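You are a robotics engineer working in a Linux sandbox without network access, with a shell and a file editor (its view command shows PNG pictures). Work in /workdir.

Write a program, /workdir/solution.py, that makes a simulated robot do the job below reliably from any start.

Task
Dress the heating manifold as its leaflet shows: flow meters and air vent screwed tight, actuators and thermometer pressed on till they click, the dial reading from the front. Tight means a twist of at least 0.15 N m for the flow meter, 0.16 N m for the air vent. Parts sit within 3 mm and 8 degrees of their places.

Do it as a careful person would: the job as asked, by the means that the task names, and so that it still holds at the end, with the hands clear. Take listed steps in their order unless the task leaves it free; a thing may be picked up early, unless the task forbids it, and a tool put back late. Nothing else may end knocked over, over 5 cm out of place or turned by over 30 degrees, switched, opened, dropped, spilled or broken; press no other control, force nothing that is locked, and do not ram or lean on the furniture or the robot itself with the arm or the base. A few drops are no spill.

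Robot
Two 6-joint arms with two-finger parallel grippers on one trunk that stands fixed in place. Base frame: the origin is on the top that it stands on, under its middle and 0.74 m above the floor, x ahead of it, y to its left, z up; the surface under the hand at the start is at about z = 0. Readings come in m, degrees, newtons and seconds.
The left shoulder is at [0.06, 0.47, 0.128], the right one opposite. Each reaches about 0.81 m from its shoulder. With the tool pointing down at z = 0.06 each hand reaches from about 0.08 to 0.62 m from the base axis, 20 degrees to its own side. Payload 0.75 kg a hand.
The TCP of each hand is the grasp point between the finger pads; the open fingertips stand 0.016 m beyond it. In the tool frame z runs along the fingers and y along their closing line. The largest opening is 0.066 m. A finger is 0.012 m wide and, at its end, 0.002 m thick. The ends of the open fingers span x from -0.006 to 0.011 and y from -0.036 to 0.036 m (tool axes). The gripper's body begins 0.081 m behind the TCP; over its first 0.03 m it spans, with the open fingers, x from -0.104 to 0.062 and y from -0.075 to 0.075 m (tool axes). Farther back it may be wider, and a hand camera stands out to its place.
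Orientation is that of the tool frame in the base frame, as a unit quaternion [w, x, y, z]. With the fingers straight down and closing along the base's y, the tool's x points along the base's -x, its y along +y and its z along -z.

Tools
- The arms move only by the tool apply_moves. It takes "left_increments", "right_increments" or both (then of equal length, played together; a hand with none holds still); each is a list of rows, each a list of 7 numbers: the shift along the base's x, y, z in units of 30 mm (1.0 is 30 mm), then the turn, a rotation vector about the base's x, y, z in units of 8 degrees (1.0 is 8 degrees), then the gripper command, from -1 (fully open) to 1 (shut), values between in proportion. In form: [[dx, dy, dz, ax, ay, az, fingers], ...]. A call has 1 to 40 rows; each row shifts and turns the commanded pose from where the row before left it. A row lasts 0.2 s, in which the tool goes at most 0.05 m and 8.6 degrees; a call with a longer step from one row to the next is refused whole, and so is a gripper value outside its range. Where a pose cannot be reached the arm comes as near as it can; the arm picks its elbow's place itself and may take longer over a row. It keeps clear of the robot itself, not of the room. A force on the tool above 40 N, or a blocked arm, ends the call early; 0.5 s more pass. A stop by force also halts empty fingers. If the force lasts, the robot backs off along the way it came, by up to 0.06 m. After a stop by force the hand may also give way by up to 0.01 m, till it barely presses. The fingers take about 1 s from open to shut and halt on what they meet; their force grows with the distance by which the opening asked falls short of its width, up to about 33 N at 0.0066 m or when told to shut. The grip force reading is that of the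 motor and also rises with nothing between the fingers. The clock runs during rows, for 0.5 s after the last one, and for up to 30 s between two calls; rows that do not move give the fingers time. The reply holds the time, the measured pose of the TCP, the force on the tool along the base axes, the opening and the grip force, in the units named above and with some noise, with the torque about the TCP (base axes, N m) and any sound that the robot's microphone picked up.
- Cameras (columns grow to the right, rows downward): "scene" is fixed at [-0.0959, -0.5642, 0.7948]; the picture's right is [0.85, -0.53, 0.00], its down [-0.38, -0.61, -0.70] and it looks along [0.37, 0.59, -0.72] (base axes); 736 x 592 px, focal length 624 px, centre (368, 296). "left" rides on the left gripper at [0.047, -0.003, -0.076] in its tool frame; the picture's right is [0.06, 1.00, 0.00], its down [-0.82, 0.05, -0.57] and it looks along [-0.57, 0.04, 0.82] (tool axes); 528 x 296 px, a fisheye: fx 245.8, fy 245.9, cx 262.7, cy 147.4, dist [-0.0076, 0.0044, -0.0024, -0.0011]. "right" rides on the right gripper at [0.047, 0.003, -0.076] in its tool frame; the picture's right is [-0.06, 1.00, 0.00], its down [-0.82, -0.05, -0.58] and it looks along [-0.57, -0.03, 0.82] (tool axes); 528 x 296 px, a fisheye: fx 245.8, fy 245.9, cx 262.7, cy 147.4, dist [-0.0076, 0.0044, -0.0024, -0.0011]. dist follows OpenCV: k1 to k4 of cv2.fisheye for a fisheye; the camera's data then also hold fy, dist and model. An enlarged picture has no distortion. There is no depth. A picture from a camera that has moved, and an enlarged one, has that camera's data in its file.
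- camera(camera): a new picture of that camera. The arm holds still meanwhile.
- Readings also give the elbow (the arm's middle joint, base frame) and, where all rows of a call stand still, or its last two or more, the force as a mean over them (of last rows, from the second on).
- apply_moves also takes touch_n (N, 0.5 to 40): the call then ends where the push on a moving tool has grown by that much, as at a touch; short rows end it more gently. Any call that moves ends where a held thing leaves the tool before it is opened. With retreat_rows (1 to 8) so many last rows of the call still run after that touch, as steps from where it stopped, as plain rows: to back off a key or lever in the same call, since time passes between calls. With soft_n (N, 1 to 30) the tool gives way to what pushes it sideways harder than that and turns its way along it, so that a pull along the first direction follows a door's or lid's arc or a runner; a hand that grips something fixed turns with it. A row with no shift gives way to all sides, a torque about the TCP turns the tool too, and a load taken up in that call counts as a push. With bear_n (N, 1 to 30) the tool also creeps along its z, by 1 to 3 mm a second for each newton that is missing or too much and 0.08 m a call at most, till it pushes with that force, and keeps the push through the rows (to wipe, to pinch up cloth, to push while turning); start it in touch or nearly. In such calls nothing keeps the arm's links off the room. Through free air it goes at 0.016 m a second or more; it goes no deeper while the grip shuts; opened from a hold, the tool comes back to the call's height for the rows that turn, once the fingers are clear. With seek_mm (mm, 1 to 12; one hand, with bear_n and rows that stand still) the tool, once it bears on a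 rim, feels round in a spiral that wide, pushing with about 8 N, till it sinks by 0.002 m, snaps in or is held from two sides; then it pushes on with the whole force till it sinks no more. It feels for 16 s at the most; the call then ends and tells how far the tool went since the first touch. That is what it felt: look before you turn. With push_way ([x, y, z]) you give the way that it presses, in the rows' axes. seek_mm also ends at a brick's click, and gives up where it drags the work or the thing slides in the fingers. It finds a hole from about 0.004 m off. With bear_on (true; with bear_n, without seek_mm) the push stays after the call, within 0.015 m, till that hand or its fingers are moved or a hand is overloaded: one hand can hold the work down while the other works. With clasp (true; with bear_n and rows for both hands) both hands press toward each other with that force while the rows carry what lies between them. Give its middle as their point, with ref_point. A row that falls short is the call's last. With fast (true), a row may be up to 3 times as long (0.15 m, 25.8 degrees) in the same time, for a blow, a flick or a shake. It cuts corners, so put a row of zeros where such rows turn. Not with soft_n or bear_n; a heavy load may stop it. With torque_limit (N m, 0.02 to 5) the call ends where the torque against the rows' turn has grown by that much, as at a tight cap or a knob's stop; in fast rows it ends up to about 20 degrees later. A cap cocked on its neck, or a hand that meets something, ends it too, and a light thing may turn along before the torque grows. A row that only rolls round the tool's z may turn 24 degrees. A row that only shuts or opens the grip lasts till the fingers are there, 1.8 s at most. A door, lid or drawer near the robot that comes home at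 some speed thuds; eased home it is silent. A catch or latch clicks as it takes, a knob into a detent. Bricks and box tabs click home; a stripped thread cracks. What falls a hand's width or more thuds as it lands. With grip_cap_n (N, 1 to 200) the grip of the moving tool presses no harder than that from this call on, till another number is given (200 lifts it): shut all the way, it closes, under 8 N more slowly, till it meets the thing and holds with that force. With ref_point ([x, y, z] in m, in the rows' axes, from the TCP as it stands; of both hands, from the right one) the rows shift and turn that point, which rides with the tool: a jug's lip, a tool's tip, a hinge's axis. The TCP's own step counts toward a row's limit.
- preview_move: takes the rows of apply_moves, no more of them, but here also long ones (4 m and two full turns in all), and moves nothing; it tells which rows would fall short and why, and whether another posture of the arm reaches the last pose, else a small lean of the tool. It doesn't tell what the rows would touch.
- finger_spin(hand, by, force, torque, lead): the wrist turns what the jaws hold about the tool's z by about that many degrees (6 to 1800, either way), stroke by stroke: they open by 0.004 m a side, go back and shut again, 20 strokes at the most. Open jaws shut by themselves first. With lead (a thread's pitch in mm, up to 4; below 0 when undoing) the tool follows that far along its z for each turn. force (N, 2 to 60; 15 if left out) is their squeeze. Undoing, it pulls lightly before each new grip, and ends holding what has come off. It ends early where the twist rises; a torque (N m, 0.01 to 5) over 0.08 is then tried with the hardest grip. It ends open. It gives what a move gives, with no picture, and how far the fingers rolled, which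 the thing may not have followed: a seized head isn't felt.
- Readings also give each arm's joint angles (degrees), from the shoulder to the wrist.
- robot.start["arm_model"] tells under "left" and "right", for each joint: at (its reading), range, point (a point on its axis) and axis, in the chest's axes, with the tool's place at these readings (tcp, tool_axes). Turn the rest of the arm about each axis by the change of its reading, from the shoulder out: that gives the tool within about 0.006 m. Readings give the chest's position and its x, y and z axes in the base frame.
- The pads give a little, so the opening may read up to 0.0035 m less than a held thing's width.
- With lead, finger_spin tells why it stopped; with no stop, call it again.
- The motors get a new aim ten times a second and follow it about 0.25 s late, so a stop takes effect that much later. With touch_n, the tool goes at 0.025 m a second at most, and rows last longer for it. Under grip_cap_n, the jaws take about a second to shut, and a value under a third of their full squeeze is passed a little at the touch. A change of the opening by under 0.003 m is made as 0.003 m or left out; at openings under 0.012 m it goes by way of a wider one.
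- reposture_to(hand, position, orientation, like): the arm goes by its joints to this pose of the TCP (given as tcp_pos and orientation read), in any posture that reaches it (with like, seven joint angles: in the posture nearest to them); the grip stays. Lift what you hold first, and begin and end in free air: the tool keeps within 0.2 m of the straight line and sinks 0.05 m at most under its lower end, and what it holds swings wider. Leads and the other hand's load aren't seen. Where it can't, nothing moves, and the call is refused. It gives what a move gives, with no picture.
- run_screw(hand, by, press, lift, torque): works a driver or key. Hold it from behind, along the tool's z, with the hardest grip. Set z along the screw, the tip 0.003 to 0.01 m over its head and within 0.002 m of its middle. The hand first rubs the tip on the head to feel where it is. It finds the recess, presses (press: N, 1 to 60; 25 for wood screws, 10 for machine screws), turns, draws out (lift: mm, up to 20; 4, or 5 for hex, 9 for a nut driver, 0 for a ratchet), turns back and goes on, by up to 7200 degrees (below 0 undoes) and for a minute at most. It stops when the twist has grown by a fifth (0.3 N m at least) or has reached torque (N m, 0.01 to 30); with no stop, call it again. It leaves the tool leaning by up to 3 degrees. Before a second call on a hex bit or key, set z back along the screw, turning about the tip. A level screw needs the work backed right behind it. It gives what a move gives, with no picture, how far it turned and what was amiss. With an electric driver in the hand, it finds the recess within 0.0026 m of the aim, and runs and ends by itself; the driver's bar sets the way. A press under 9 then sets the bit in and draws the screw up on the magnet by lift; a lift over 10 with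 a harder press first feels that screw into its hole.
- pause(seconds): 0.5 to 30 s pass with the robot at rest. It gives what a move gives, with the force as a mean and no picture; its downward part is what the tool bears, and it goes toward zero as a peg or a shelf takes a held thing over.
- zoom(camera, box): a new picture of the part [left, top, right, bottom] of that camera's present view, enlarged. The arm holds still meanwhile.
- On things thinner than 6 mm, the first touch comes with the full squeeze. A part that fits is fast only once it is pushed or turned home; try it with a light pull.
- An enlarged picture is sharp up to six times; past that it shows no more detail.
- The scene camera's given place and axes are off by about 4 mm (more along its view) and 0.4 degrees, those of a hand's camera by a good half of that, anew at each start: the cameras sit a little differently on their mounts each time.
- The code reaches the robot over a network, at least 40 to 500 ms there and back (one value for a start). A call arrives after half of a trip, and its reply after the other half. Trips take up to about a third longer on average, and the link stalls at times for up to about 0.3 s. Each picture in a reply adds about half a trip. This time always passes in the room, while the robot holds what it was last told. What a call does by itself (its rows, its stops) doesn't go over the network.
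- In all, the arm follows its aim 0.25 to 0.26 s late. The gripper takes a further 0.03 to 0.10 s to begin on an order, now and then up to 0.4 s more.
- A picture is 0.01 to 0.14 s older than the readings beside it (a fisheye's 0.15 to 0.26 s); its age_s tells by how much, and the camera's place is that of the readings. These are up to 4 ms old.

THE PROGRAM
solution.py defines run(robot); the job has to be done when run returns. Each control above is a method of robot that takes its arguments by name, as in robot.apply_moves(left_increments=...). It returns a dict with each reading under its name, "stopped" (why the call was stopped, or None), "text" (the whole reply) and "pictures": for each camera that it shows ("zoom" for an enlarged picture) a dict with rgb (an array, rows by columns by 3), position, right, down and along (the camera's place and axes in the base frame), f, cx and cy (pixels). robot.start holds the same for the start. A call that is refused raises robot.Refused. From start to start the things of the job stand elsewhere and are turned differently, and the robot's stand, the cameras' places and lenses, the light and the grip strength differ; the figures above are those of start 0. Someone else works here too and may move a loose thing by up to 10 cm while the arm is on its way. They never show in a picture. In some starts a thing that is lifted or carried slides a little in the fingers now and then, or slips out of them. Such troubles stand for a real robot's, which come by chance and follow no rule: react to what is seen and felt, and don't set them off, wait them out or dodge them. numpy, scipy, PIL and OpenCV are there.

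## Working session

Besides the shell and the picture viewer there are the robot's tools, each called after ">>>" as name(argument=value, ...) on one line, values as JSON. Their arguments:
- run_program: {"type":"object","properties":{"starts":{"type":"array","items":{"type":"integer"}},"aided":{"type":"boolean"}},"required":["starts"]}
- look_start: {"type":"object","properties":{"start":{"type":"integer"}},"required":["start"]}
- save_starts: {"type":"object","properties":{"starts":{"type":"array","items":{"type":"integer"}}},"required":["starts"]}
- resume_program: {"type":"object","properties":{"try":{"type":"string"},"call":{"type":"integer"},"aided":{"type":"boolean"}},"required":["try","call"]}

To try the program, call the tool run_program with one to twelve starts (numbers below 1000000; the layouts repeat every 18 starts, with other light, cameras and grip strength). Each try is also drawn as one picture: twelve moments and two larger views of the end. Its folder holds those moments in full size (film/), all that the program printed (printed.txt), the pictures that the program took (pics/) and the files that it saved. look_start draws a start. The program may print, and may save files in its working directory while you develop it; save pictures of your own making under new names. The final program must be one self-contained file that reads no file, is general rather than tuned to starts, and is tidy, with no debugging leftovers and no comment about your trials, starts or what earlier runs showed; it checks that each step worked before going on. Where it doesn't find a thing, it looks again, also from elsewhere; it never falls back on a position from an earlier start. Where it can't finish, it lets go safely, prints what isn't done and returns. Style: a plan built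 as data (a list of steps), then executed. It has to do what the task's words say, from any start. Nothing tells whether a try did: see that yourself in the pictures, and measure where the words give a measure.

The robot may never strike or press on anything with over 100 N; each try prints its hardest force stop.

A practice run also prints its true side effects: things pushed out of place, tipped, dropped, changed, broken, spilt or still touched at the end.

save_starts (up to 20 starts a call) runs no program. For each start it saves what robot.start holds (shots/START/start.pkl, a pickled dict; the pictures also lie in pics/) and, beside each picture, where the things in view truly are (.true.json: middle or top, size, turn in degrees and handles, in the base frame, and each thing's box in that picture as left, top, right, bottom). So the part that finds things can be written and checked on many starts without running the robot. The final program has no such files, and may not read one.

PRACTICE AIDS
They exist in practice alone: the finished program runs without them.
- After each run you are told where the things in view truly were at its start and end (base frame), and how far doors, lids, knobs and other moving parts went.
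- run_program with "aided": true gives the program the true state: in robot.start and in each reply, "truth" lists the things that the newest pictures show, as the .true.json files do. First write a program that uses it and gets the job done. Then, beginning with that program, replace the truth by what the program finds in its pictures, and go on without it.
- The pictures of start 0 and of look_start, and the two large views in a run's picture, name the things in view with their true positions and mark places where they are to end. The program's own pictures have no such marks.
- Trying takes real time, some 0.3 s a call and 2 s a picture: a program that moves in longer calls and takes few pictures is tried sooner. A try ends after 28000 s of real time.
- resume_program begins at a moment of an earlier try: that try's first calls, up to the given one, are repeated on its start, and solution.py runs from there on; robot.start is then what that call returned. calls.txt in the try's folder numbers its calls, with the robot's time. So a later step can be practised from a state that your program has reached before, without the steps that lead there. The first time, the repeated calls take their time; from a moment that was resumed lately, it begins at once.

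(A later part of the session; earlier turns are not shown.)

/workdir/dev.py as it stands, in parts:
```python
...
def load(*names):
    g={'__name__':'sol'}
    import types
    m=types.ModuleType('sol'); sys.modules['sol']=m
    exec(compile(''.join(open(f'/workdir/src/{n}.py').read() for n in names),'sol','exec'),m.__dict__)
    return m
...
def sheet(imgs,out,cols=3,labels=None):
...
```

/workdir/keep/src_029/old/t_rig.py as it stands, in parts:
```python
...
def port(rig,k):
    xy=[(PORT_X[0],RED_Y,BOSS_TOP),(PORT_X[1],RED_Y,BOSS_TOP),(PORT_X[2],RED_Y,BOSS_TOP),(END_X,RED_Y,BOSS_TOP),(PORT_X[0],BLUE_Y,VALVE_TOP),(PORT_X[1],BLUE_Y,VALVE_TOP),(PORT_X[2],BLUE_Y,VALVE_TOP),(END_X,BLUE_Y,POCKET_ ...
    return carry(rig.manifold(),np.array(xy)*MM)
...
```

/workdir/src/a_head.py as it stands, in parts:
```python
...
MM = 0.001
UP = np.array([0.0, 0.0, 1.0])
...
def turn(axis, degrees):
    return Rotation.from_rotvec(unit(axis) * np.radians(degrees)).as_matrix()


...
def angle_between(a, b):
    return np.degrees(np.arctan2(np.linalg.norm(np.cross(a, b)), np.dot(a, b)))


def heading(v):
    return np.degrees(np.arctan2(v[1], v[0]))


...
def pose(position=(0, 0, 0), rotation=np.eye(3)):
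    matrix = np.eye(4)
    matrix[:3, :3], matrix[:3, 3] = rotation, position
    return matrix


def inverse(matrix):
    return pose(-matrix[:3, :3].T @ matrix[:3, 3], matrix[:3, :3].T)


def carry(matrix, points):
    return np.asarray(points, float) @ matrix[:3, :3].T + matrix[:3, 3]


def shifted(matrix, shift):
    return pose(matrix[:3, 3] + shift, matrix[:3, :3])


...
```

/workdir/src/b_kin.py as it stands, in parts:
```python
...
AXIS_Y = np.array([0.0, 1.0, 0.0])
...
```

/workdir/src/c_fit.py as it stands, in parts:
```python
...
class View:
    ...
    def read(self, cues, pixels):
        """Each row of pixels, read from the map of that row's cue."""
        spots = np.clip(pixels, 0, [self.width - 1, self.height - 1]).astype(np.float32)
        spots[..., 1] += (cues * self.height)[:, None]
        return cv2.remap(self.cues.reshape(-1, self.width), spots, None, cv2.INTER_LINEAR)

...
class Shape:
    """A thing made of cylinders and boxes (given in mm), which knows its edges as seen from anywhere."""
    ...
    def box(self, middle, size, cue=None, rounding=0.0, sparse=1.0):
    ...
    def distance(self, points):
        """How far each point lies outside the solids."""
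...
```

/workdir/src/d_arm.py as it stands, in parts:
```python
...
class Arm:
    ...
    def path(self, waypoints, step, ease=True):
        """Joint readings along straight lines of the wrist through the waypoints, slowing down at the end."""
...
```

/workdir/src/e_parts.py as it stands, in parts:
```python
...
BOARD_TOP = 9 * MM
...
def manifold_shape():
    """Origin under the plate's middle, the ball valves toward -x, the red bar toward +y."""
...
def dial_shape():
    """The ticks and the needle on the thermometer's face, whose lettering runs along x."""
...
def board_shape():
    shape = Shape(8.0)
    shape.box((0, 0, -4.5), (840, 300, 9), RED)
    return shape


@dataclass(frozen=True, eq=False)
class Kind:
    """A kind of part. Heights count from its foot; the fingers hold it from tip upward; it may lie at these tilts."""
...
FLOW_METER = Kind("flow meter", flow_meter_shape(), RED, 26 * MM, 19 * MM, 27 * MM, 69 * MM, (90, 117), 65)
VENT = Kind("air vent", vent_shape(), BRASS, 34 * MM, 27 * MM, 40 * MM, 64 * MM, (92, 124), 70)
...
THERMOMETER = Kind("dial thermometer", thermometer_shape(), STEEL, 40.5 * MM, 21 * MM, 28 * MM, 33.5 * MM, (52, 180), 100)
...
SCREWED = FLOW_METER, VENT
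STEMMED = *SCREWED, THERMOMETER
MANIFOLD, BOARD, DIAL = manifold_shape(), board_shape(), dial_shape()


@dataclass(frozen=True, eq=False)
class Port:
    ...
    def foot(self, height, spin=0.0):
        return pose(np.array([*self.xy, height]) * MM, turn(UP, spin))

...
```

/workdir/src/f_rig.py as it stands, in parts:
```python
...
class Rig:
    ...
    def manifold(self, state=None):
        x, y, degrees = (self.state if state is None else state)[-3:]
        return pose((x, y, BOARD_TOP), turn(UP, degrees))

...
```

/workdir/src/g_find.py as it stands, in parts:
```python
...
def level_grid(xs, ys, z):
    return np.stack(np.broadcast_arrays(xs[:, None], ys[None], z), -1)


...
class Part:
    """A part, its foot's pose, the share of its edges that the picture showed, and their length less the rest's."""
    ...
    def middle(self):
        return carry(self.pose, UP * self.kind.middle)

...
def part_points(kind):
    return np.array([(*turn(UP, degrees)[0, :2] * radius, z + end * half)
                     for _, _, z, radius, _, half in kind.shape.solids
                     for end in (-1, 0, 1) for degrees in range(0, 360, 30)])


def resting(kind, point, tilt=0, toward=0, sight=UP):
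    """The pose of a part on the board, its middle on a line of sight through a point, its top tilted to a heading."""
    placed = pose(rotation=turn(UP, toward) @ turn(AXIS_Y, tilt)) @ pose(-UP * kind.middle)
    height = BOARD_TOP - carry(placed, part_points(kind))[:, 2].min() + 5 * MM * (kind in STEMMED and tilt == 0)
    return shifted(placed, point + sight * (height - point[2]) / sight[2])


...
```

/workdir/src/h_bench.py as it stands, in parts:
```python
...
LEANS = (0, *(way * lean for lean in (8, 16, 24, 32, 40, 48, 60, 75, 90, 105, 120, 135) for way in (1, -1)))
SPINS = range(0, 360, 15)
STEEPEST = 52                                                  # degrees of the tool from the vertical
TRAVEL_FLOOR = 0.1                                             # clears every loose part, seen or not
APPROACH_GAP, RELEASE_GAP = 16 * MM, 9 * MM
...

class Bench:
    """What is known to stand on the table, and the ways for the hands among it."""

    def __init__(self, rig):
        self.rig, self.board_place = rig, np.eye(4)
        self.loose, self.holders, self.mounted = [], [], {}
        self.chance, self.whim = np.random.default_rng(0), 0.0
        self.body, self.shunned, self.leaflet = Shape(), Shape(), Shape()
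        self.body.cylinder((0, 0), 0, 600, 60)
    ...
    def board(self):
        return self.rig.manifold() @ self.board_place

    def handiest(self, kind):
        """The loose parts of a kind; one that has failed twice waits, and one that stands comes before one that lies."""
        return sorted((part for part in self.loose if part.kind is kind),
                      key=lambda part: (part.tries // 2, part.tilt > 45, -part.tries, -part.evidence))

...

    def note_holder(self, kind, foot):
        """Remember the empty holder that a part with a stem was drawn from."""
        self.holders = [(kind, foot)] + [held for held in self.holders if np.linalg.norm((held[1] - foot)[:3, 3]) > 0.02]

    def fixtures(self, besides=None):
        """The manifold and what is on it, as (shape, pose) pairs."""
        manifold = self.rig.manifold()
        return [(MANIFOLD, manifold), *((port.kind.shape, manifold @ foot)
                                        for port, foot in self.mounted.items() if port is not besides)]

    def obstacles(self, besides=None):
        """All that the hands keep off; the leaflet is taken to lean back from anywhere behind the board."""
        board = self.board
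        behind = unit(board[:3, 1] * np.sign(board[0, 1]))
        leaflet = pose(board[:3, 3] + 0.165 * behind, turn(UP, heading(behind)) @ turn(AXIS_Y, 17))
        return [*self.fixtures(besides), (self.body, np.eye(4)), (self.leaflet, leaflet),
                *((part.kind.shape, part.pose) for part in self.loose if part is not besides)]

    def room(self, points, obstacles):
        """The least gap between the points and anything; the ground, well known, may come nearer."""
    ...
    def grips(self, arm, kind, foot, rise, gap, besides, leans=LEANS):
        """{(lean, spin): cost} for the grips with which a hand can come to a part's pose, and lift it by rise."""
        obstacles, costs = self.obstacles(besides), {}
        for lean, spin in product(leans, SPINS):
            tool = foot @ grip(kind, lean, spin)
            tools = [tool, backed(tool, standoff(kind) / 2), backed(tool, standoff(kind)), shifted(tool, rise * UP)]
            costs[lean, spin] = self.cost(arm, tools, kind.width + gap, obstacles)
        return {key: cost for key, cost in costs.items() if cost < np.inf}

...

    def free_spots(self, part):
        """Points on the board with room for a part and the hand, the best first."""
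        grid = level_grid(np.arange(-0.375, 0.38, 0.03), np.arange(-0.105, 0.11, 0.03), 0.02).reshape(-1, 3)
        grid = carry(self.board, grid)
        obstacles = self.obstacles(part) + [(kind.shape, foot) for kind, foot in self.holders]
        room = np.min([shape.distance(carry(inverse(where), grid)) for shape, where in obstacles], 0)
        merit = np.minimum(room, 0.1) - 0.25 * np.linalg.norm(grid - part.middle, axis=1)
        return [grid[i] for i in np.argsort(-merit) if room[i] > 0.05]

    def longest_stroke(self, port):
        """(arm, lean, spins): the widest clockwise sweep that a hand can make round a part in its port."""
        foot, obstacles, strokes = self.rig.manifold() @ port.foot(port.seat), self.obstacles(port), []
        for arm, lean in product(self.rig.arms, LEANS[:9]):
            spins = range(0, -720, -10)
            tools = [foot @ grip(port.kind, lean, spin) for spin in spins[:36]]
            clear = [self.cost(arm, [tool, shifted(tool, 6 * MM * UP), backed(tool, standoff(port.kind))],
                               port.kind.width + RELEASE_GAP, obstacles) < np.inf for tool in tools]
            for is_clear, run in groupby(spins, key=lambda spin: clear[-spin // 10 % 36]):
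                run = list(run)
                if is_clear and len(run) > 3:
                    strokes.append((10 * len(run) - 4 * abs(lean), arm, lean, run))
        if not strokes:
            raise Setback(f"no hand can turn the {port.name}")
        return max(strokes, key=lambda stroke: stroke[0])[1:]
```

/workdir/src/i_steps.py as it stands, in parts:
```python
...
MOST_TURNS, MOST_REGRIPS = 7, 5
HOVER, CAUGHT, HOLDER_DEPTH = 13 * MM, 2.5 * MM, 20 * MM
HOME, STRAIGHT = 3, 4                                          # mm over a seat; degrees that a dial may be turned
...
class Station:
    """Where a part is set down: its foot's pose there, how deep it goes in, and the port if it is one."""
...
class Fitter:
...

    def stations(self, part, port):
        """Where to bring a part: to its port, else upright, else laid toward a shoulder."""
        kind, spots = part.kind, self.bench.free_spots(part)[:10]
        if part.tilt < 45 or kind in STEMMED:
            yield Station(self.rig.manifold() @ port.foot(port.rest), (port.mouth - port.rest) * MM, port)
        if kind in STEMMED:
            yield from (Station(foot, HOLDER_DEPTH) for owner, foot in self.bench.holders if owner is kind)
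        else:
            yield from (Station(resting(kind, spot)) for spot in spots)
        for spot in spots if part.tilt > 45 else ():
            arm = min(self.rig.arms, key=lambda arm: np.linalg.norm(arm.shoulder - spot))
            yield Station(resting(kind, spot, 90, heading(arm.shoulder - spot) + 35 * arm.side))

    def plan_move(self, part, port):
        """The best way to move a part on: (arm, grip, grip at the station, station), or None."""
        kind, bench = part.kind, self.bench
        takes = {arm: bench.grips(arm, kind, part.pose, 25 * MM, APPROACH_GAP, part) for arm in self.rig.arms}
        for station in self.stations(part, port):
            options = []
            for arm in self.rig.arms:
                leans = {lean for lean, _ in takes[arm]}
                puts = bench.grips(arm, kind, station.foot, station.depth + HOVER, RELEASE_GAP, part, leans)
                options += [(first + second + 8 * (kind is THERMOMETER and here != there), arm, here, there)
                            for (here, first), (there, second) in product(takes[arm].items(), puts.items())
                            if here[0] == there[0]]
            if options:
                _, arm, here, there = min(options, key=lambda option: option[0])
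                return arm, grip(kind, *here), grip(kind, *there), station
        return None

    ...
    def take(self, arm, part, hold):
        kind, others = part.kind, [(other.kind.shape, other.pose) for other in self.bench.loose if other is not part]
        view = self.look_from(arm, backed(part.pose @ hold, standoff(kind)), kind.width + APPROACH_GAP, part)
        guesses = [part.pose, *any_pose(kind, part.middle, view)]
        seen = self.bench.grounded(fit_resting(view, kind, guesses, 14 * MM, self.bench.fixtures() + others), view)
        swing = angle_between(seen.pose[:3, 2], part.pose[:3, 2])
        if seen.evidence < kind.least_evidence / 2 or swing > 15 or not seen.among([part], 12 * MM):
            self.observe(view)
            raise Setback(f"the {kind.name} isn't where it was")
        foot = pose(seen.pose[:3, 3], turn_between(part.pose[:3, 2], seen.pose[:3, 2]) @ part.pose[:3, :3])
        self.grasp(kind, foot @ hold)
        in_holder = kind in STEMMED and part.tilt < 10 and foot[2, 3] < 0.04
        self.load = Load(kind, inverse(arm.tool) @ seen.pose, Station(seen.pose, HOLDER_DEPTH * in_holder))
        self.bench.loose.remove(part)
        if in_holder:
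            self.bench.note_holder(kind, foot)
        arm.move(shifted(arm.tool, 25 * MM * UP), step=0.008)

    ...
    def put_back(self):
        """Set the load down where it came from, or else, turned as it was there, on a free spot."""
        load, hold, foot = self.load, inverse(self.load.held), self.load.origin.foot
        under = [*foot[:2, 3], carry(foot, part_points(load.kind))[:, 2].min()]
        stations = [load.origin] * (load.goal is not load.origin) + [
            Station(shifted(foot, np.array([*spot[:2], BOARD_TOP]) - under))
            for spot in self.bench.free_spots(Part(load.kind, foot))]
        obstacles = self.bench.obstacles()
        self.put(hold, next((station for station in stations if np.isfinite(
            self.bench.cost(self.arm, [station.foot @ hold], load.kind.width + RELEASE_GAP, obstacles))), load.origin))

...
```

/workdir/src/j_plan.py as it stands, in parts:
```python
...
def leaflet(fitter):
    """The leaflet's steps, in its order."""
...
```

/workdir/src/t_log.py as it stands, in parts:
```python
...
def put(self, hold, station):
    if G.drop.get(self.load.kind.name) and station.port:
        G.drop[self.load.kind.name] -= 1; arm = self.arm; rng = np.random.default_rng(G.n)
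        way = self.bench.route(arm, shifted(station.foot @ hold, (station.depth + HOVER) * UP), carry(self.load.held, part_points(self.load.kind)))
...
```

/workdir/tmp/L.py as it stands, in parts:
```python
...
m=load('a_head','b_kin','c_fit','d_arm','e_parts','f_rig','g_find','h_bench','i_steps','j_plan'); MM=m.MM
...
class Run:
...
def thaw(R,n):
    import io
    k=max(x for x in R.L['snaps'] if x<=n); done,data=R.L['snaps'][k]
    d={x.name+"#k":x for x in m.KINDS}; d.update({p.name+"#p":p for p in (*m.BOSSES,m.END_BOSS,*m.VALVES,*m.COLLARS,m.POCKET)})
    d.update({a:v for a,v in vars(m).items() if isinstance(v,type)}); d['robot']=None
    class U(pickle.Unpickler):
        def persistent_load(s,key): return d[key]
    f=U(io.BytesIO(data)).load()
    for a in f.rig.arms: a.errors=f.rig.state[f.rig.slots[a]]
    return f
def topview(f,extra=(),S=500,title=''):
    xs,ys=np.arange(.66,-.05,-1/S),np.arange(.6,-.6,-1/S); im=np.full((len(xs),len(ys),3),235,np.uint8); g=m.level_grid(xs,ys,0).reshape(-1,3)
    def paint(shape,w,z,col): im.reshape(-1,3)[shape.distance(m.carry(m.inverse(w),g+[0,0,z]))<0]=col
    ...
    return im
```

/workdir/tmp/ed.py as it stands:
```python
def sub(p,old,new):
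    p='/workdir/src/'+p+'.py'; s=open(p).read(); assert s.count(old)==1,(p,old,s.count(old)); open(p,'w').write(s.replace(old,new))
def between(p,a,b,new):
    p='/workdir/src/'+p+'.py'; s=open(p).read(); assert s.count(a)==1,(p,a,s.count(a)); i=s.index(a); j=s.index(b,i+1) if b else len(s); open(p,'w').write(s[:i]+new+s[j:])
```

View /workdir/tmp/o.png

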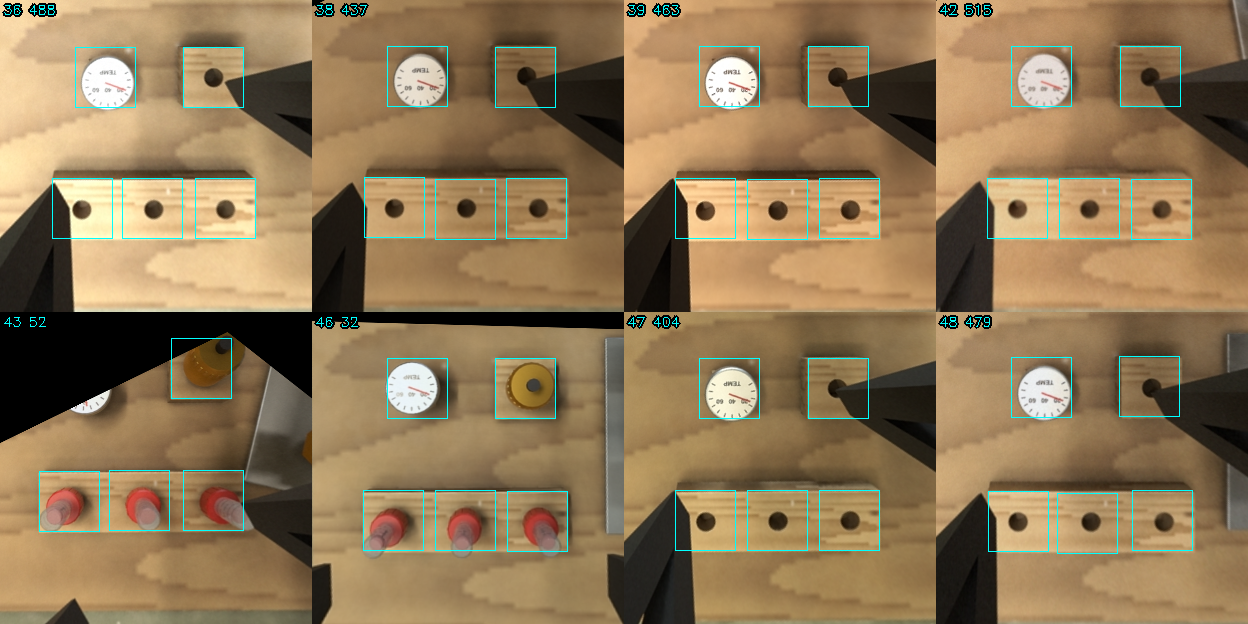

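```bash
cd /workdir/tmp; export OMP_NUM_THREADS=1; cat > e8.py <<'E'
from ed import *
sub('e_parts','''@dataclass(frozen=True, eq=False)
class Kind:''','''def holder_shape(length, width, top):
    shape = Shape()
    shape.box((0, 0, top / 2), (length, width, top))
    return shape


@dataclass(frozen=True, eq=False)
class Kind:''')
sub('e_parts','''MANIFOLD, BOARD, DIAL = manifold_shape(), board_shape(), dial_shape()
''','''MANIFOLD, BOARD, DIAL = manifold_shape(), board_shape(), dial_shape()
HOLDERS = {FLOW_METER: holder_shape(56, 50, 23), VENT: holder_shape(50, 50, 23), THERMOMETER: holder_shape(26, 26, 32)}
''')
between('h_bench','    def note_holder','    def fixtures','''    def note_holder(self, kind, foot):
        """Remember the empty holder that a part with a stem was drawn from."""
        if all(np.linalg.norm((known - foot)[:2, 3]) > 0.04 for _, known in self.holders):
            self.holders.insert(0, (kind, foot))

    def blocks(self):
        """All holders, empty or not, as (shape, pose) pairs."""
        standing = [(part.kind, part.pose) for part in self.loose if part.kind in STEMMED and part.tilt < 10]
        return [(HOLDERS[kind], pose([*foot[:2, 3], 0], self.board[:3, :3])) for kind, foot in self.holders + standing]

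''')
sub('h_bench','''        obstacles, costs = self.obstacles(besides), {}
''','''        obstacles, costs = self.obstacles(besides) + self.blocks() * (Part(kind, foot).tilt > 20), {}
''')
sub('h_bench','self.obstacles(part) + [(kind.shape, foot) for kind, foot in self.holders]','self.obstacles(part) + self.blocks()')
E
python3 e8.py; cat > d8.py <<'E'
from L import *
from multiprocessing import Pool
import collections
def one(a):
    d,step,seed=a; R=Run(d); rng=np.random.default_rng(seed)
    ns=[(int(l.split()[0]),l.split('set in the ')[1].strip()) for l in open(R.dir+'/trace.txt') if '===== set in the '+step in l]; n,name=ns[seed%len(ns)]
    f=thaw(R,n); b=f.bench; port=next(p for p in (*m.BOSSES,m.END_BOSS,m.POCKET) if p.name==name); K=port.kind
    ps=b.handiest(K)
    if not ps: return None
    p=ps[0]; b.loose.remove(p); b.note_holder(K,p.pose); c=p.pose[:3,3]
    for _ in range(500):
        h=rng.uniform(0,360); tilt=K.tilts[int(rng.random()<.4 and K is not m.THERMOMETER)]; r=rng.uniform(.025,.08)
        if tilt>100: h=h//90*90+m.heading(b.board[:3,0])+rng.uniform(-30,30)
        P=m.resting(K,c+r*m.turn(m.UP,h)[:,0],tilt,h+(rng.uniform(-15,15) if tilt>100 else rng.choice([0,0,180])+rng.uniform(-60,60)))
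        pts=m.carry(P,m.part_points(K)); g=min(s.distance(m.carry(m.inverse(w),pts)).min() for s,w in b.obstacles()+b.blocks())
        if g>0 and (tilt<100 or g<.004): break
    part=m.Part(K,P); b.loose.append(part); out=f'{d[-2:]} t{tilt} {(part.middle[:2]*1000).round()}: '; t0=time.process_time()
    for k in range(5):
        mv=f.plan_move(part,port)
        if not mv: return False,out+'NONE',time.process_time()-t0
        arm,here,there,st=mv; out+=f"{arm.name[0]}{m.angle_between(here[:3,2],-m.UP):.0f}>{'port' if st.port else 'holder' if st.depth else 'laid'} "
        if st.port: return True,out,time.process_time()-t0
        part.pose=st.foot
    return False,out+'LOOP',time.process_time()-t0
A=[(os.path.basename(d),sys.argv[1],100*i+k) for i,d in enumerate(sorted(glob.glob('/workdir/runs/029_start*'))) for k in range(int(sys.argv[2]))]
res=[r for r in Pool(2).map(one,A) if r]
print(sum(r[0] for r in res),len(res),np.mean([r[2] for r in res]),collections.Counter(' '.join(x.split('>')[-1] for x in r[1].split(': ')[1].split()) for r in res))
for r in res:
    if not r[0] or len(sys.argv)>3: print(r[1])
E
time python3 d8.py 'air vent' 4; time python3 d8.py 'flow meter' 6
```

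```text
multiprocessing.pool.RemoteTraceback: 
"""
Traceback (most recent call last):
  File "/workdir/tmp/d8.py", line 19, in one
    mv=f.plan_move(part,port)
  File "sol", line 1571, in plan_move
  File "sol", line 1238, in grips
TypeError: can't multiply sequence by non-int of type 'numpy.bool'
"""

The above exception was the direct cause of the following exception:

Traceback (most recent call last):
  File "/workdir/tmp/d8.py", line 26, in <module>
    res=[r for r in Pool(2).map(one,A) if r]
                    ~~~~~~~~~~~^^^^^^^
TypeError: can't multiply sequence by non-int of type 'numpy.bool'

real	0m0.889s
user	0m1.051s
sys	0m0.089s
multiprocessing.pool.RemoteTraceback: 
"""
Traceback (most recent call last):
  File "/workdir/tmp/d8.py", line 19, in one
    mv=f.plan_move(part,port)
  File "sol", line 1571, in plan_move
  File "sol", line 1238, in grips
TypeError: can't multiply sequence by non-int of type 'numpy.bool'
"""

The above exception was the direct cause of the following exception:

Traceback (most recent call last):
  File "/workdir/tmp/d8.py", line 26, in <module>
    res=[r for r in Pool(2).map(one,A) if r]
                    ~~~~~~~~~~~^^^^^^^
TypeError: can't multiply sequence by non-int of type 'numpy.bool'

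real	0m0.954s
user	0m1.171s
sys	0m0.108s
```

```bash
cd /workdir/tmp; export OMP_NUM_THREADS=1; python3 - <<'E'
from ed import *
sub('h_bench','''self.obstacles(besides) + self.blocks() * (Part(kind, foot).tilt > 20), {}''','''self.obstacles(besides) + (self.blocks() if Part(kind, foot).tilt > 20 else []), {}''')
E
time python3 d8.py 'air vent' 4; time python3 d8.py 'flow meter' 6
```

```text
multiprocessing.pool.RemoteTraceback: 
"""
Traceback (most recent call last):
  File "/workdir/tmp/d8.py", line 19, in one
    mv=f.plan_move(part,port)
  File "sol", line 1571, in plan_move
  File "sol", line 1242, in grips
  File "sol", line 1232, in cost
  File "sol", line 1232, in <genexpr>
  File "sol", line 1221, in cramp
AttributeError: 'Bench' object has no attribute 'shunned'
"""

The above exception was the direct cause of the following exception:

Traceback (most recent call last):
  File "/workdir/tmp/d8.py", line 26, in <module>
    res=[r for r in Pool(2).map(one,A) if r]
                    ~~~~~~~~~~~^^^^^^^
AttributeError: 'Bench' object has no attribute 'shunned'

real	0m4.942s
user	0m8.752s
sys	0m0.343s
multiprocessing.pool.RemoteTraceback: 
"""
Traceback (most recent call last):
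  File "/workdir/tmp/d8.py", line 19, in one
    mv=f.plan_move(part,port)
  File "sol", line 1576, in plan_move
  File "sol", line 1242, in grips
  File "sol", line 1232, in cost
  File "sol", line 1232, in <genexpr>
  File "sol", line 1221, in cramp
AttributeError: 'Bench' object has no attribute 'shunned'
"""

The above exception was the direct cause of the following exception:

Traceback (most recent call last):
  File "/workdir/tmp/d8.py", line 26, in <module>
    res=[r for r in Pool(2).map(one,A) if r]
                    ~~~~~~~~~~~^^^^^^^
AttributeError: 'Bench' object has no attribute 'shunned'

real	0m24.848s
user	0m45.584s
sys	0m1.454s
```

```bash
cd /workdir/tmp; export OMP_NUM_THREADS=1; python3 - <<'E'
s=open('L.py').read()
s=s.replace("""    for a in f.rig.arms: a.errors=f.rig.state[f.rig.slots[a]]
    return f""","""    for a in f.rig.arms: a.errors=f.rig.state[f.rig.slots[a]]
    for k,v in vars(m.Bench(f.rig)).items():
        if isinstance(v,m.Shape) or not hasattr(f.bench,k): setattr(f.bench,k,v)
    return f""")
open('L.py','w').write(s)
E
time python3 d8.py 'air vent' 4 2>&1 | tail -30; time python3 d8.py 'flow meter' 6 2>&1 | tail -30
```

```text
39 t92 [ 254. -171.]: r90>laid r90>laid r90>laid r90>laid r90>laid LOOP
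39 t92 [ 231. -255.]: r90>laid r90>laid r90>laid r90>laid r90>laid LOOP
42 t92 [ 255. -200.]: r90>laid l90>laid l90>laid l90>laid l90>laid LOOP
42 t124 [ 249. -260.]: r90>laid l90>laid l90>laid l90>laid l90>laid LOOP
42 t92 [ 291. -177.]: r90>laid l90>laid l90>laid l90>laid l90>laid LOOP
42 t92 [ 304. -174.]: r90>laid l90>laid l90>laid l90>laid l90>laid LOOP
43 t92 [ 231. -278.]: r90>laid r90>laid r90>laid r90>laid r90>laid LOOP
43 t92 [ 238. -263.]: r90>laid r90>laid r90>laid r90>laid r90>laid LOOP
43 t92 [ 247. -287.]: r90>laid r90>laid r90>laid r90>laid r90>laid LOOP
46 t124 [ 302. -302.]: NONE
46 t92 [ 251. -423.]: NONE
46 t92 [ 313. -419.]: NONE
47 t92 [ 195. -258.]: r90>laid r90>laid r90>laid r90>laid r90>laid LOOP
47 t92 [ 211. -301.]: r90>laid r90>laid r90>laid r90>laid r90>laid LOOP
48 t92 [ 236. -198.]: r90>laid r90>laid r90>laid r90>laid r90>laid LOOP
48 t92 [ 349. -274.]: r90>laid r90>laid r90>laid r90>laid r90>laid LOOP
48 t124 [ 268. -189.]: r135>laid r90>laid r90>laid r90>laid r90>laid LOOP
49 t124 [ 281. -202.]: r105>laid r90>laid r90>laid r90>laid r90>laid LOOP
49 t92 [ 268. -169.]: r90>laid r90>laid r90>laid r90>laid r90>laid LOOP
51 t92 [ 221. -212.]: NONE
51 t92 [ 218. -290.]: NONE
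51 t124 [ 331. -283.]: NONE
51 t92 [ 311. -208.]: NONE
52 t124 [ 341. -249.]: r105>laid r90>laid r90>laid r90>laid r90>laid LOOP
52 t92 [ 323. -195.]: r90>laid r90>laid r90>laid r90>laid r90>laid LOOP
52 t124 [ 317. -223.]: r105>laid r90>laid r90>laid r90>laid r90>laid LOOP
52 t92 [ 296. -198.]: NONE
53 t92 [ 211. -239.]: NONE
53 t124 [ 247. -244.]: NONE
53 t92 [ 245. -193.]: NONE
46 t90 [ 343. -429.]: r105>laid l90>laid l90>laid l90>laid l90>laid LOOP
46 t117 [ 433. -357.]: r105>laid l90>laid l90>laid l90>laid l90>laid LOOP
46 t90 [ 469. -433.]: r90>laid l90>laid l90>laid l90>laid l90>laid LOOP
46 t90 [ 344. -346.]: NONE
46 t90 [ 474. -365.]: r90>laid l90>laid l90>laid l90>laid l90>laid LOOP
46 t117 [ 412. -505.]: r105>laid l90>laid l90>laid l90>laid l90>laid LOOP
48 t117 [ 323. -346.]: NONE
48 t90 [ 460. -264.]: r105>laid r90>laid r90>laid r90>laid r90>laid LOOP
48 t90 [ 447. -277.]: NONE
48 t90 [ 452. -389.]: NONE
48 t117 [ 369. -233.]: r105>laid r90>laid r90>laid r90>laid r90>laid LOOP
48 t117 [ 434. -275.]: NONE
49 t90 [ 440. -376.]: r90>laid r90>laid r90>laid r90>laid r90>laid LOOP
49 t117 [ 357. -288.]: r105>laid r90>laid r90>laid r90>laid r90>laid LOOP
49 t90 [ 378. -159.]: r90>laid r90>laid r90>laid r90>laid r90>laid LOOP
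49 t117 [ 465. -336.]: NONE
49 t117 [ 420. -217.]: r105>laid r90>laid r90>laid r90>laid r90>laid LOOP
49 t117 [ 392. -195.]: r105>laid r90>laid r90>laid r90>laid r90>laid LOOP
51 t117 [ 410. -256.]: NONE
51 t117 [ 344. -294.]: NONE
51 t117 [ 411. -375.]: NONE
51 t90 [ 419. -204.]: NONE
51 t90 [ 451. -369.]: NONE
52 t90 [ 339. -227.]: r90>laid r90>laid r90>laid r90>laid r90>laid LOOP
53 t90 [ 471. -207.]: NONE
53 t90 [ 329. -315.]: NONE
53 t90 [ 451. -368.]: NONE
53 t90 [ 432. -186.]: NONE
53 t90 [ 344. -274.]: NONE
53 t90 [ 354. -299.]: NONE
real	0m38.938s
user	1m12.827s
sys	0m1.973s

real	0m50.962s
user	1m36.477s
sys	0m2.393s
```

```bash
cd /workdir/tmp; export OMP_NUM_THREADS=1; cat > d9.py <<'E'
from L import *
import collections
d=sys.argv[1]; step=sys.argv[2]; R=Run(d)
n,name=[(int(l.split()[0]),l.split('set in the ')[1].strip()) for l in open(R.dir+'/trace.txt') if '===== set in the '+step in l][0]
f=thaw(R,n); b=f.bench; port=next(p for p in (*m.BOSSES,m.END_BOSS,m.POCKET) if p.name==name); K=port.kind
p=b.handiest(K)[0]; b.loose.remove(p); b.note_holder(K,p.pose); c=p.pose[:3,3]
part=m.Part(K,m.resting(K,c+[-.06,0,0],90,180)); b.loose.append(part)
cnt=lambda g:dict(collections.Counter(k[0] for k in g))
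print('holder',c*1000,'spots',(np.array(b.free_spots(part)[:10])[:,:2]*1000).round().tolist())
for st in f.stations(part,port):
    print('port' if st.port else 'holder' if st.depth else 'laid',st.foot[:3,3]*1000,'head %.0f'%m.heading(st.foot[:3,2]))
    for arm in f.rig.arms: 
        g=cnt(b.grips(arm,K,st.foot,st.depth+m.HOVER,m.RELEASE_GAP if st.depth else m.APPROACH_GAP,part))
        if g: print('   ',arm.name,g)
E
python3 d9.py 029_start47 vent 2>&1 | tail; python3 d9.py 029_start47 'air vent' | head -24;  python3 d9.py 029_start53 'flow meter' | head -24
```

```text
Traceback (most recent call last):
  File "/workdir/tmp/d9.py", line 4, in <module>
    n,name=[(int(l.split()[0]),l.split('set in the ')[1].strip()) for l in open(R.dir+'/trace.txt') if '===== set in the '+step in l][0]
           ~~~~~~~~~~~~~~~~~~~~~~~~~~~~~~~~~~~~~~~~~~~~~~~~~~~~~~~~~~~~~~~~~~~~~~~~~~~~~~~~~~~~~~~~~~~~~~~~~~~~~~~~~~~~~~~~~~~~~~~~~~^^^
IndexError: list index out of range
holder [ 271.  -256.8   12.5] spots [[232.0, -155.0], [262.0, -156.0], [292.0, -157.0], [322.0, -158.0], [263.0, -126.0], [293.0, -127.0], [233.0, -125.0], [323.0, -128.0], [353.0, -129.0], [383.0, -130.0]]
port [208.1 -31.2  97. ] head 0
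    left {0: 21, 8: 10, -8: 8, 16: 8, -16: 6, 24: 7, -24: 5, 32: 6, -32: 6, 40: 5, -40: 4, 48: 4, -48: 3}
    right {0: 22, 8: 14, -8: 14, 16: 12, -16: 12, 24: 9, -24: 8, 32: 7, -32: 7, 40: 6, -40: 6, 48: 4, -48: 3}
holder [ 271.  -256.8   12.5] head 66
    right {0: 21, 8: 21, -8: 21, 16: 21, -16: 23, 24: 20, -24: 23, 32: 18, -32: 23, 40: 15, -40: 19, 48: 11, -48: 13}
laid [ 267.7 -137.3   26. ] head -154
    left {105: 1, -105: 1}
    right {75: 2, -75: 2, 90: 2, -90: 3, 105: 2, -105: 3, 120: 1, -120: 2, 135: 1, -135: 2}
laid [ 298.9 -140.9   26. ] head -158
    right {60: 1, -60: 1, 75: 3, -75: 3, 90: 2, -90: 3, 105: 1, -105: 2, 120: 1, -120: 2, 135: 1, -135: 2}
laid [ 329.8 -144.5   26. ] head -162
    right {-48: 1, 60: 1, -60: 1, 75: 3, -75: 3, 90: 2, -90: 3, 105: 2, -105: 3, 120: 1, -120: 2, 135: 1, -135: 2}
laid [ 360.5 -147.8   26. ] head -165
    right {-40: 1, 48: 1, -48: 1, 60: 2, -60: 2, 75: 3, -75: 3, 90: 2, -90: 3, 105: 2, -105: 3, 120: 2, -120: 2}
laid [ 299.3 -109.6   26. ] head -156
    right {-60: 1, 75: 2, -75: 2, 90: 1, -90: 2, -105: 1, -120: 1}
laid [ 330.3 -112.9   26. ] head -159
    right {60: 1, -60: 1, 75: 2, -75: 2, 90: 1, -90: 2, 105: 1, -105: 2, -120: 1, -135: 1}
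laid [ 268.1 -106.1   26. ] head -152
    right {75: 2, -75: 2, 90: 1, -90: 2, 105: 1, -105: 2, -120: 1}
laid [ 361.  -116.2   26. ] head -163
    right {48: 1, -48: 1, 60: 2, -60: 2, 75: 2, -75: 2, 90: 1, -90: 2, 105: 1, -105: 2, 120: 1, -120: 1}
laid [ 391.6 -119.3   26. ] head -166
holder [ 397.4 -291.1   13.4] spots [[244.0, 255.0], [244.0, 285.0], [274.0, 285.0], [274.0, 255.0], [274.0, 225.0], [244.0, 225.0], [274.0, 315.0], [454.0, 196.0], [244.0, 315.0], [304.0, 256.0]]
port [376.3  61.1  95.6] head 0
    left {0: 21, 8: 18, -8: 14, 16: 14, -16: 12, 24: 14, -24: 12, 32: 14, -32: 12, 40: 12, -40: 11, 48: 7, -48: 7}
    right {24: 5, -24: 4, 32: 7, -32: 6, 40: 8, -40: 6, 48: 7, -48: 6}
holder [ 397.4 -291.1   13.4] head 173
    right {0: 21, 8: 21, -8: 21, 16: 19, -16: 22, 24: 18, -24: 10, 32: 12, -32: 5, 40: 5, -40: 2, 48: 1, -48: 1}
laid [269.8 248.7  22.1] head 166
    left {-60: 1, 75: 3, -75: 3, 90: 2, -90: 3, 105: 2, -105: 2, 120: 1, -120: 2, 135: 1}
laid [270.1 280.7  22.1] head 170
    left {60: 1, -60: 1, 75: 3, -75: 3, 90: 2, -90: 3, 105: 2, -105: 3, 120: 2, -120: 2, 135: 1}
laid [300.4 282.7  22.1] head 174
    left {60: 2, -60: 2, 75: 3, -75: 3, 90: 2, -90: 3, 105: 2, -105: 3, 120: 2, -120: 3, 135: 2}
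laid [300.2 250.7  22.1] head 170
    left {60: 1, -60: 1, 75: 3, -75: 3, 90: 2, -90: 2, 105: 1, -105: 3, 120: 1, -120: 3}
laid [299.9 219.   22.1] head 166
    left {60: 1, -60: 1, 75: 3, -75: 3, 90: 1, -90: 2, 105: 1, -105: 1, 120: 1, -120: 2, -135: 1}
laid [269.3 217.   22.1] head 162
    left {75: 3, -75: 3, 90: 2, -90: 3, 105: 2, -105: 2}
laid [300.5 315.   22.1] head 179
    left {60: 2, -60: 2, 75: 3, -75: 3, 90: 2, -90: 3, 105: 2, -105: 3, 120: 2, -120: 3}
laid [480.7 195.8  22.1] head -180
    left {60: 1, -60: 1, 75: 3, -75: 3, 90: 3, 105: 3}
laid [270.4 313.   22.1] head 175
    left {60: 1, -60: 1, 75: 2, -75: 3, 90: 2, -90: 3, 105: 2, -105: 3, 120: 2, -120: 2, 135: 1}
```

```bash
cd /workdir/tmp; export OMP_NUM_THREADS=1; grep -h "plan_move" ../runs/0{28,29,31}*/trace.txt | sed -E 's/.*-> //; s/\[.*\]//; s/(left|right) //' | sed -E 's/lean ([0-9]+)/lean \1/' | sort | uniq -c | sort -k1nr | head -40
```

```text
    111 lean 0 to /0 port
     83 lean 8 to /0 port
     69 lean 16 to /0 port
     55 lean 24 to /0 port
     38 lean 48 to /0 depth 0.0
     14 lean 32 to /0 port
     11 lean 40 to /0 port
      9 lean 90 to /90 depth 0.0
      4 None
      2 lean 40 to /0 depth 0.0
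      1 lean 105 to /90 depth 0.0
```

```bash
cd /workdir/tmp; export OMP_NUM_THREADS=1; cat > e9.py <<'E'
from ed import *
between('i_steps','    def stations(self','    def plan_move','''    def stations(self, part, port):
        """Where to bring a part: to its port, else upright, else laid down so that it can be stood up next."""
        kind, spots = part.kind, self.bench.free_spots(part)
        if part.tilt < 45 or kind in STEMMED:
            yield Station(self.rig.manifold() @ port.foot(port.rest), (port.mouth - port.rest) * MM, port)
        yield from (Station(pose(spot)) for spot in spots)
        for spot, toward in product(spots, range(0, 360, 45)) if part.tilt > 45 else ():
            foot = resting(kind, spot, 90, toward)
            if any(len(self.bench.grips(arm, kind, foot, 25 * MM, APPROACH_GAP, part, RIGHTING)) > 2
                   for arm in self.rig.arms):
                yield Station(foot)

''')
sub('h_bench','SPINS = range(0, 360, 15)\n','RIGHTING = (40, -40, 48, -48)                                  # leans that suit a part both lying and standing\nSPINS = range(0, 360, 15)\n')
sub('h_bench','return [grid[i] for i in np.argsort(-merit) if room[i] > 0.05]','return [np.array([*grid[i, :2], BOARD_TOP]) for i in np.argsort(-merit) if room[i] > 0.05]')
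sub('i_steps','Station(shifted(foot, np.array([*spot[:2], BOARD_TOP]) - under))\n            for spot','Station(shifted(foot, spot - under)) for spot')
sub('i_steps','''        for station in self.stations(part, port):
            options = []''','''        for station in self.stations(part, port) if any(takes.values()) else ():
            options = []''')
E
python3 e9.py; sed -i "s/'holder' if st.depth else 'laid'/'stood' if st.foot[2,2]>.9 else 'laid'/; s/return False,out+'NONE'/return False,out+'NONE takes %d'%sum(len(b.grips(a,K,part.pose,.025,m.APPROACH_GAP,part)) for a in f.rig.arms)/" d8.py; time python3 d8.py 'air vent' 4 2>&1 | tail -30; time python3 d8.py 'flow meter' 6 2>&1 | tail -30
```

```text
38 48 1.6791461144375 Counter({'laid port': 25, 'port': 12, 'NONE takes 0': 3, 'NONE takes 20': 2, 'laid stood port': 1, 'NONE takes 34': 1, 'NONE takes 16': 1, 'NONE takes 26': 1, 'NONE takes 13': 1, 'NONE takes 19': 1})
46 t92 [ 251. -423.]: NONE takes 0
46 t92 [ 313. -419.]: NONE takes 0
51 t92 [ 221. -212.]: NONE takes 20
51 t92 [ 218. -290.]: NONE takes 20
51 t124 [ 331. -283.]: NONE takes 34
51 t92 [ 311. -208.]: NONE takes 16
52 t92 [ 296. -198.]: NONE takes 0
53 t92 [ 211. -239.]: NONE takes 26
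53 t124 [ 247. -244.]: NONE takes 13
53 t92 [ 245. -193.]: NONE takes 19
48 72 2.0191493984027775 Counter({'laid port': 37, 'port': 10, 'NONE takes 0': 9, 'NONE takes 6': 2, 'NONE takes 5': 2, 'NONE takes 14': 2, 'NONE takes 7': 2, 'NONE takes 8': 1, 'laid stood port': 1, 'NONE takes 10': 1, 'NONE takes 12': 1, 'NONE takes 15': 1, 'NONE takes 11': 1, 'NONE takes 9': 1, 'NONE takes 16': 1})
36 t117 [ 471. -282.]: NONE takes 8
38 t90 [ 328. -273.]: NONE takes 0
38 t90 [ 337. -328.]: NONE takes 0
39 t90 [ 400. -397.]: NONE takes 0
42 t90 [ 451. -273.]: NONE takes 0
42 t90 [ 387. -399.]: NONE takes 0
46 t90 [ 469. -433.]: NONE takes 6
46 t90 [ 344. -346.]: NONE takes 0
46 t90 [ 474. -365.]: NONE takes 6
48 t117 [ 323. -346.]: NONE takes 10
48 t90 [ 447. -277.]: NONE takes 0
48 t90 [ 452. -389.]: NONE takes 12
48 t117 [ 434. -275.]: NONE takes 5
51 t117 [ 410. -256.]: NONE takes 15
51 t117 [ 344. -294.]: NONE takes 14
51 t117 [ 411. -375.]: NONE takes 11
51 t90 [ 419. -204.]: NONE takes 9
51 t90 [ 451. -369.]: NONE takes 7
53 t90 [ 471. -207.]: NONE takes 5
53 t90 [ 329. -315.]: NONE takes 16
53 t90 [ 451. -368.]: NONE takes 14
53 t90 [ 432. -186.]: NONE takes 0
53 t90 [ 344. -274.]: NONE takes 7
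53 t90 [ 354. -299.]: NONE takes 0
real	0m49.504s
user	1m22.911s
sys	0m2.471s

real	1m32.423s
user	2m27.852s
sys	0m4.651s
```

```bash
cd /workdir/tmp; export OMP_NUM_THREADS=1; cat > d10.py <<'E'
from L import *
ims=[]
for d in ('029_start51','029_start53','029_start46','029_start48'):
    R=Run(d); n=[int(l.split()[0]) for l in open(R.dir+'/trace.txt') if '===== set in the flow' in l][1]
    f=thaw(R,n); b=f.bench; K=m.FLOW_METER; p=b.handiest(K)[0]; b.loose.remove(p); b.note_holder(K,p.pose); part=m.Part(K,p.pose)
    im=topview(f,b.blocks()); 
    for s in b.free_spots(part):
        c=max(len(b.grips(a,K,m.resting(K,s,90,t),.025,m.APPROACH_GAP,part,m.RIGHTING)) for a in f.rig.arms for t in range(0,360,45))
        cv2.circle(im,(int((.6-s[1])*500),int((.66-s[0])*500)),3,(0,160,0) if c>2 else (255,140,0) if c else (0,0,0),-1)
    ims.append(im)
sheet(ims,'o.png',2)
b.loose=[]; b.mounted={}; b.fixtures=lambda besides=None:[]; b.leaflet.solids[0][0]=9; a=f.rig.right
for K in (m.FLOW_METER,m.VENT):
  for r in np.arange(.2,.56,.04):
    s=a.shoulder*[1,1,0]+r*m.turn(m.UP,35)[:,0]; print(K.name,'%.2f'%r,[len(b.grips(a,K,m.resting(K,s,90,35+t),.025,m.APPROACH_GAP,None,m.RIGHTING)) for t in range(0,360,20)])
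E
python3 d10.py
```

```text
flow meter 0.20 [3, 5, 5, 6, 4, 0, 0, 0, 0, 0, 0, 2, 4, 8, 8, 6, 2, 2]
flow meter 0.24 [2, 5, 5, 7, 6, 2, 0, 0, 0, 0, 1, 7, 9, 8, 8, 5, 2, 2]
flow meter 0.28 [3, 5, 5, 7, 7, 5, 1, 0, 0, 0, 3, 8, 9, 9, 7, 7, 6, 5]
flow meter 0.32 [3, 4, 7, 7, 8, 8, 7, 4, 2, 0, 2, 7, 9, 7, 7, 6, 7, 4]
flow meter 0.36 [0, 0, 0, 0, 3, 9, 9, 6, 2, 0, 0, 0, 0, 2, 5, 7, 4, 0]
flow meter 0.40 [0, 0, 3, 8, 9, 3, 0, 0, 0, 0, 0, 2, 6, 3, 2, 0, 0, 0]
flow meter 0.44 [0, 0, 1, 6, 9, 9, 9, 8, 4, 0, 4, 5, 5, 8, 8, 5, 1, 0]
flow meter 0.48 [0, 0, 0, 3, 8, 9, 9, 8, 5, 0, 3, 5, 9, 10, 9, 3, 0, 0]
flow meter 0.52 [0, 0, 0, 1, 6, 9, 9, 8, 5, 0, 3, 9, 11, 10, 7, 1, 0, 0]
air vent 0.20 [3, 5, 5, 6, 5, 1, 0, 0, 0, 0, 0, 3, 5, 8, 8, 7, 3, 4]
air vent 0.24 [2, 5, 5, 7, 6, 4, 0, 0, 0, 0, 1, 7, 9, 8, 7, 6, 3, 3]
air vent 0.28 [3, 5, 5, 7, 7, 8, 5, 3, 2, 0, 4, 9, 9, 9, 7, 7, 6, 5]
air vent 0.32 [3, 5, 7, 7, 8, 8, 9, 7, 2, 0, 3, 7, 9, 9, 8, 7, 7, 5]
air vent 0.36 [1, 1, 0, 0, 3, 9, 9, 6, 2, 0, 0, 0, 3, 6, 9, 7, 7, 3]
air vent 0.40 [0, 1, 3, 9, 9, 3, 0, 0, 0, 0, 2, 5, 9, 9, 6, 3, 0, 0]
air vent 0.44 [0, 0, 1, 6, 9, 9, 9, 8, 4, 0, 5, 7, 8, 9, 9, 6, 1, 0]
air vent 0.48 [0, 0, 0, 5, 9, 9, 9, 8, 5, 0, 4, 6, 9, 9, 10, 5, 0, 0]
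air vent 0.52 [0, 0, 0, 2, 6, 9, 9, 9, 5, 1, 6, 10, 11, 10, 7, 2, 0, 0]
```

View /workdir/tmp/o.png

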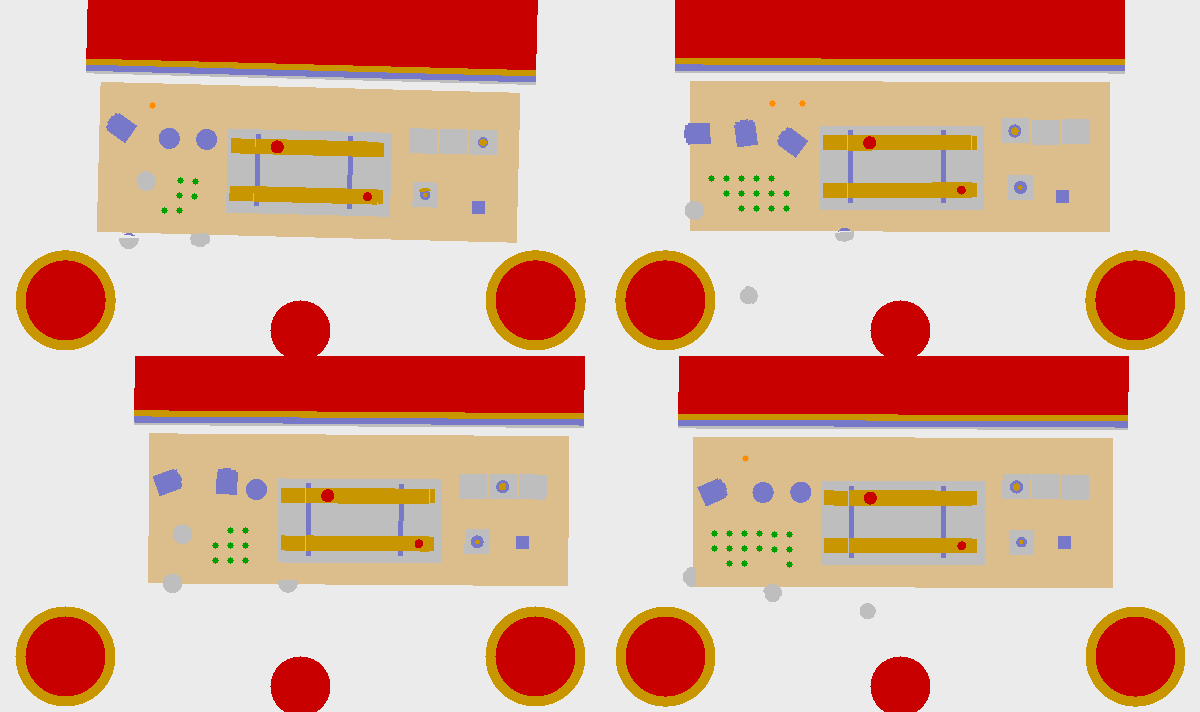

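```bash
cd /workdir/tmp; export OMP_NUM_THREADS=1; cat > e10.py <<'E'
from ed import *
between('h_bench','    def free_spots','    def longest_stroke','''    def free_places(self, part, rotations):
        """Yields poses in which a part, turned in one of these ways, rests freely on the board; the best first."""
        grid = level_grid(np.arange(-0.375, 0.38, 0.03), np.arange(-0.12, 0.125, 0.024), 0.02).reshape(-1, 3)
        grid, obstacles, points = carry(self.board, grid), self.obstacles(part) + self.blocks(), part_points(part.kind)
        room = np.min([shape.distance(carry(inverse(where), grid)) for shape, where in obstacles], 0)
        merit = np.minimum(room, 0.1) - 0.25 * np.linalg.norm(grid - part.middle, axis=1) - 0.1 * (room < 0.05)
        for spot, rotation in product([grid[i] for i in np.argsort(-merit) if room[i] > 0.02], rotations):
            foot = pose(spot, rotation) @ pose(-UP * part.kind.middle)
            foot = shifted(foot, UP * (BOARD_TOP - carry(foot, points)[:, 2].min()))
            if self.room(carry(foot, points) + 3 * MM * UP, obstacles) > 8 * MM:
                yield foot

''')
between('i_steps','    def stations(self','    def plan_move','''    def stations(self, part, port):
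        """Where to bring a part: to its port, else upright, else laid down so that it can be stood up next."""
        kind, bench = part.kind, self.bench
        if part.tilt < 45 or kind in STEMMED:
            yield Station(self.rig.manifold() @ port.foot(port.rest), (port.mouth - port.rest) * MM, port)
        yield from map(Station, bench.free_places(part, [np.eye(3)]))
        lying = [turn(UP, toward) @ turn(AXIS_Y, 90) for toward in range(0, 360, 45)]
        for foot in bench.free_places(part, lying if part.tilt > 45 else []):
            if any(len(bench.grips(arm, kind, foot, LIFT, APPROACH_GAP, part, RIGHTING)) > 2 for arm in self.rig.arms):
                yield Station(foot)

''')
between('i_steps','        load, hold, foot = self.load, inverse','        obstacles = self.bench.obstacles()\n        self.put(','''        load, hold, foot = self.load, inverse(self.load.held), self.load.origin.foot
        stations = [load.origin] * (load.goal is not load.origin)
        stations += map(Station, self.bench.free_places(Part(load.kind, foot), [foot[:3, :3]]))
''')
sub('i_steps','part.pose, 25 * MM, APPROACH_GAP, part)','part.pose, LIFT, approach_gap(part), part)')
sub('i_steps','kind.width + APPROACH_GAP, part)','kind.width + approach_gap(part), part)')
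sub('i_steps','shifted(arm.tool, 25 * MM * UP)','shifted(arm.tool, LIFT * UP)')
sub('i_steps','HOVER, CAUGHT, HOLDER_DEPTH = 13 * MM,','LIFT, HOVER, CAUGHT, HOLDER_DEPTH = 25 * MM, 13 * MM,')
sub('h_bench','''class Bench:''','''def approach_gap(part):
    """By how much the fingers open wider than a loose part; there is little room where one has fallen by its holder."""
    return RELEASE_GAP if part.kind in SCREWED and part.tilt > 20 else APPROACH_GAP


class Bench:''')
E
python3 e10.py; sed -i "s/m.APPROACH_GAP/m.approach_gap(part)/" d8.py; time python3 d8.py 'air vent' 4 2>&1 | tail -30; time python3 d8.py 'flow meter' 6 2>&1 | tail -30
```

```text
45 48 2.5906438101875007 Counter({'laid port': 33, 'port': 12, 'NONE takes 0': 3})
46 t92 [ 251. -423.]: NONE takes 0
46 t92 [ 313. -419.]: NONE takes 0
52 t92 [ 296. -198.]: NONE takes 0
70 72 2.5709315183055557 Counter({'laid port': 59, 'port': 11, 'NONE takes 0': 2})
42 t90 [ 387. -399.]: NONE takes 0
53 t90 [ 354. -299.]: NONE takes 0
real	1m12.435s
user	2m6.836s
sys	0m2.409s

real	1m46.290s
user	3m9.068s
sys	0m3.036s
```

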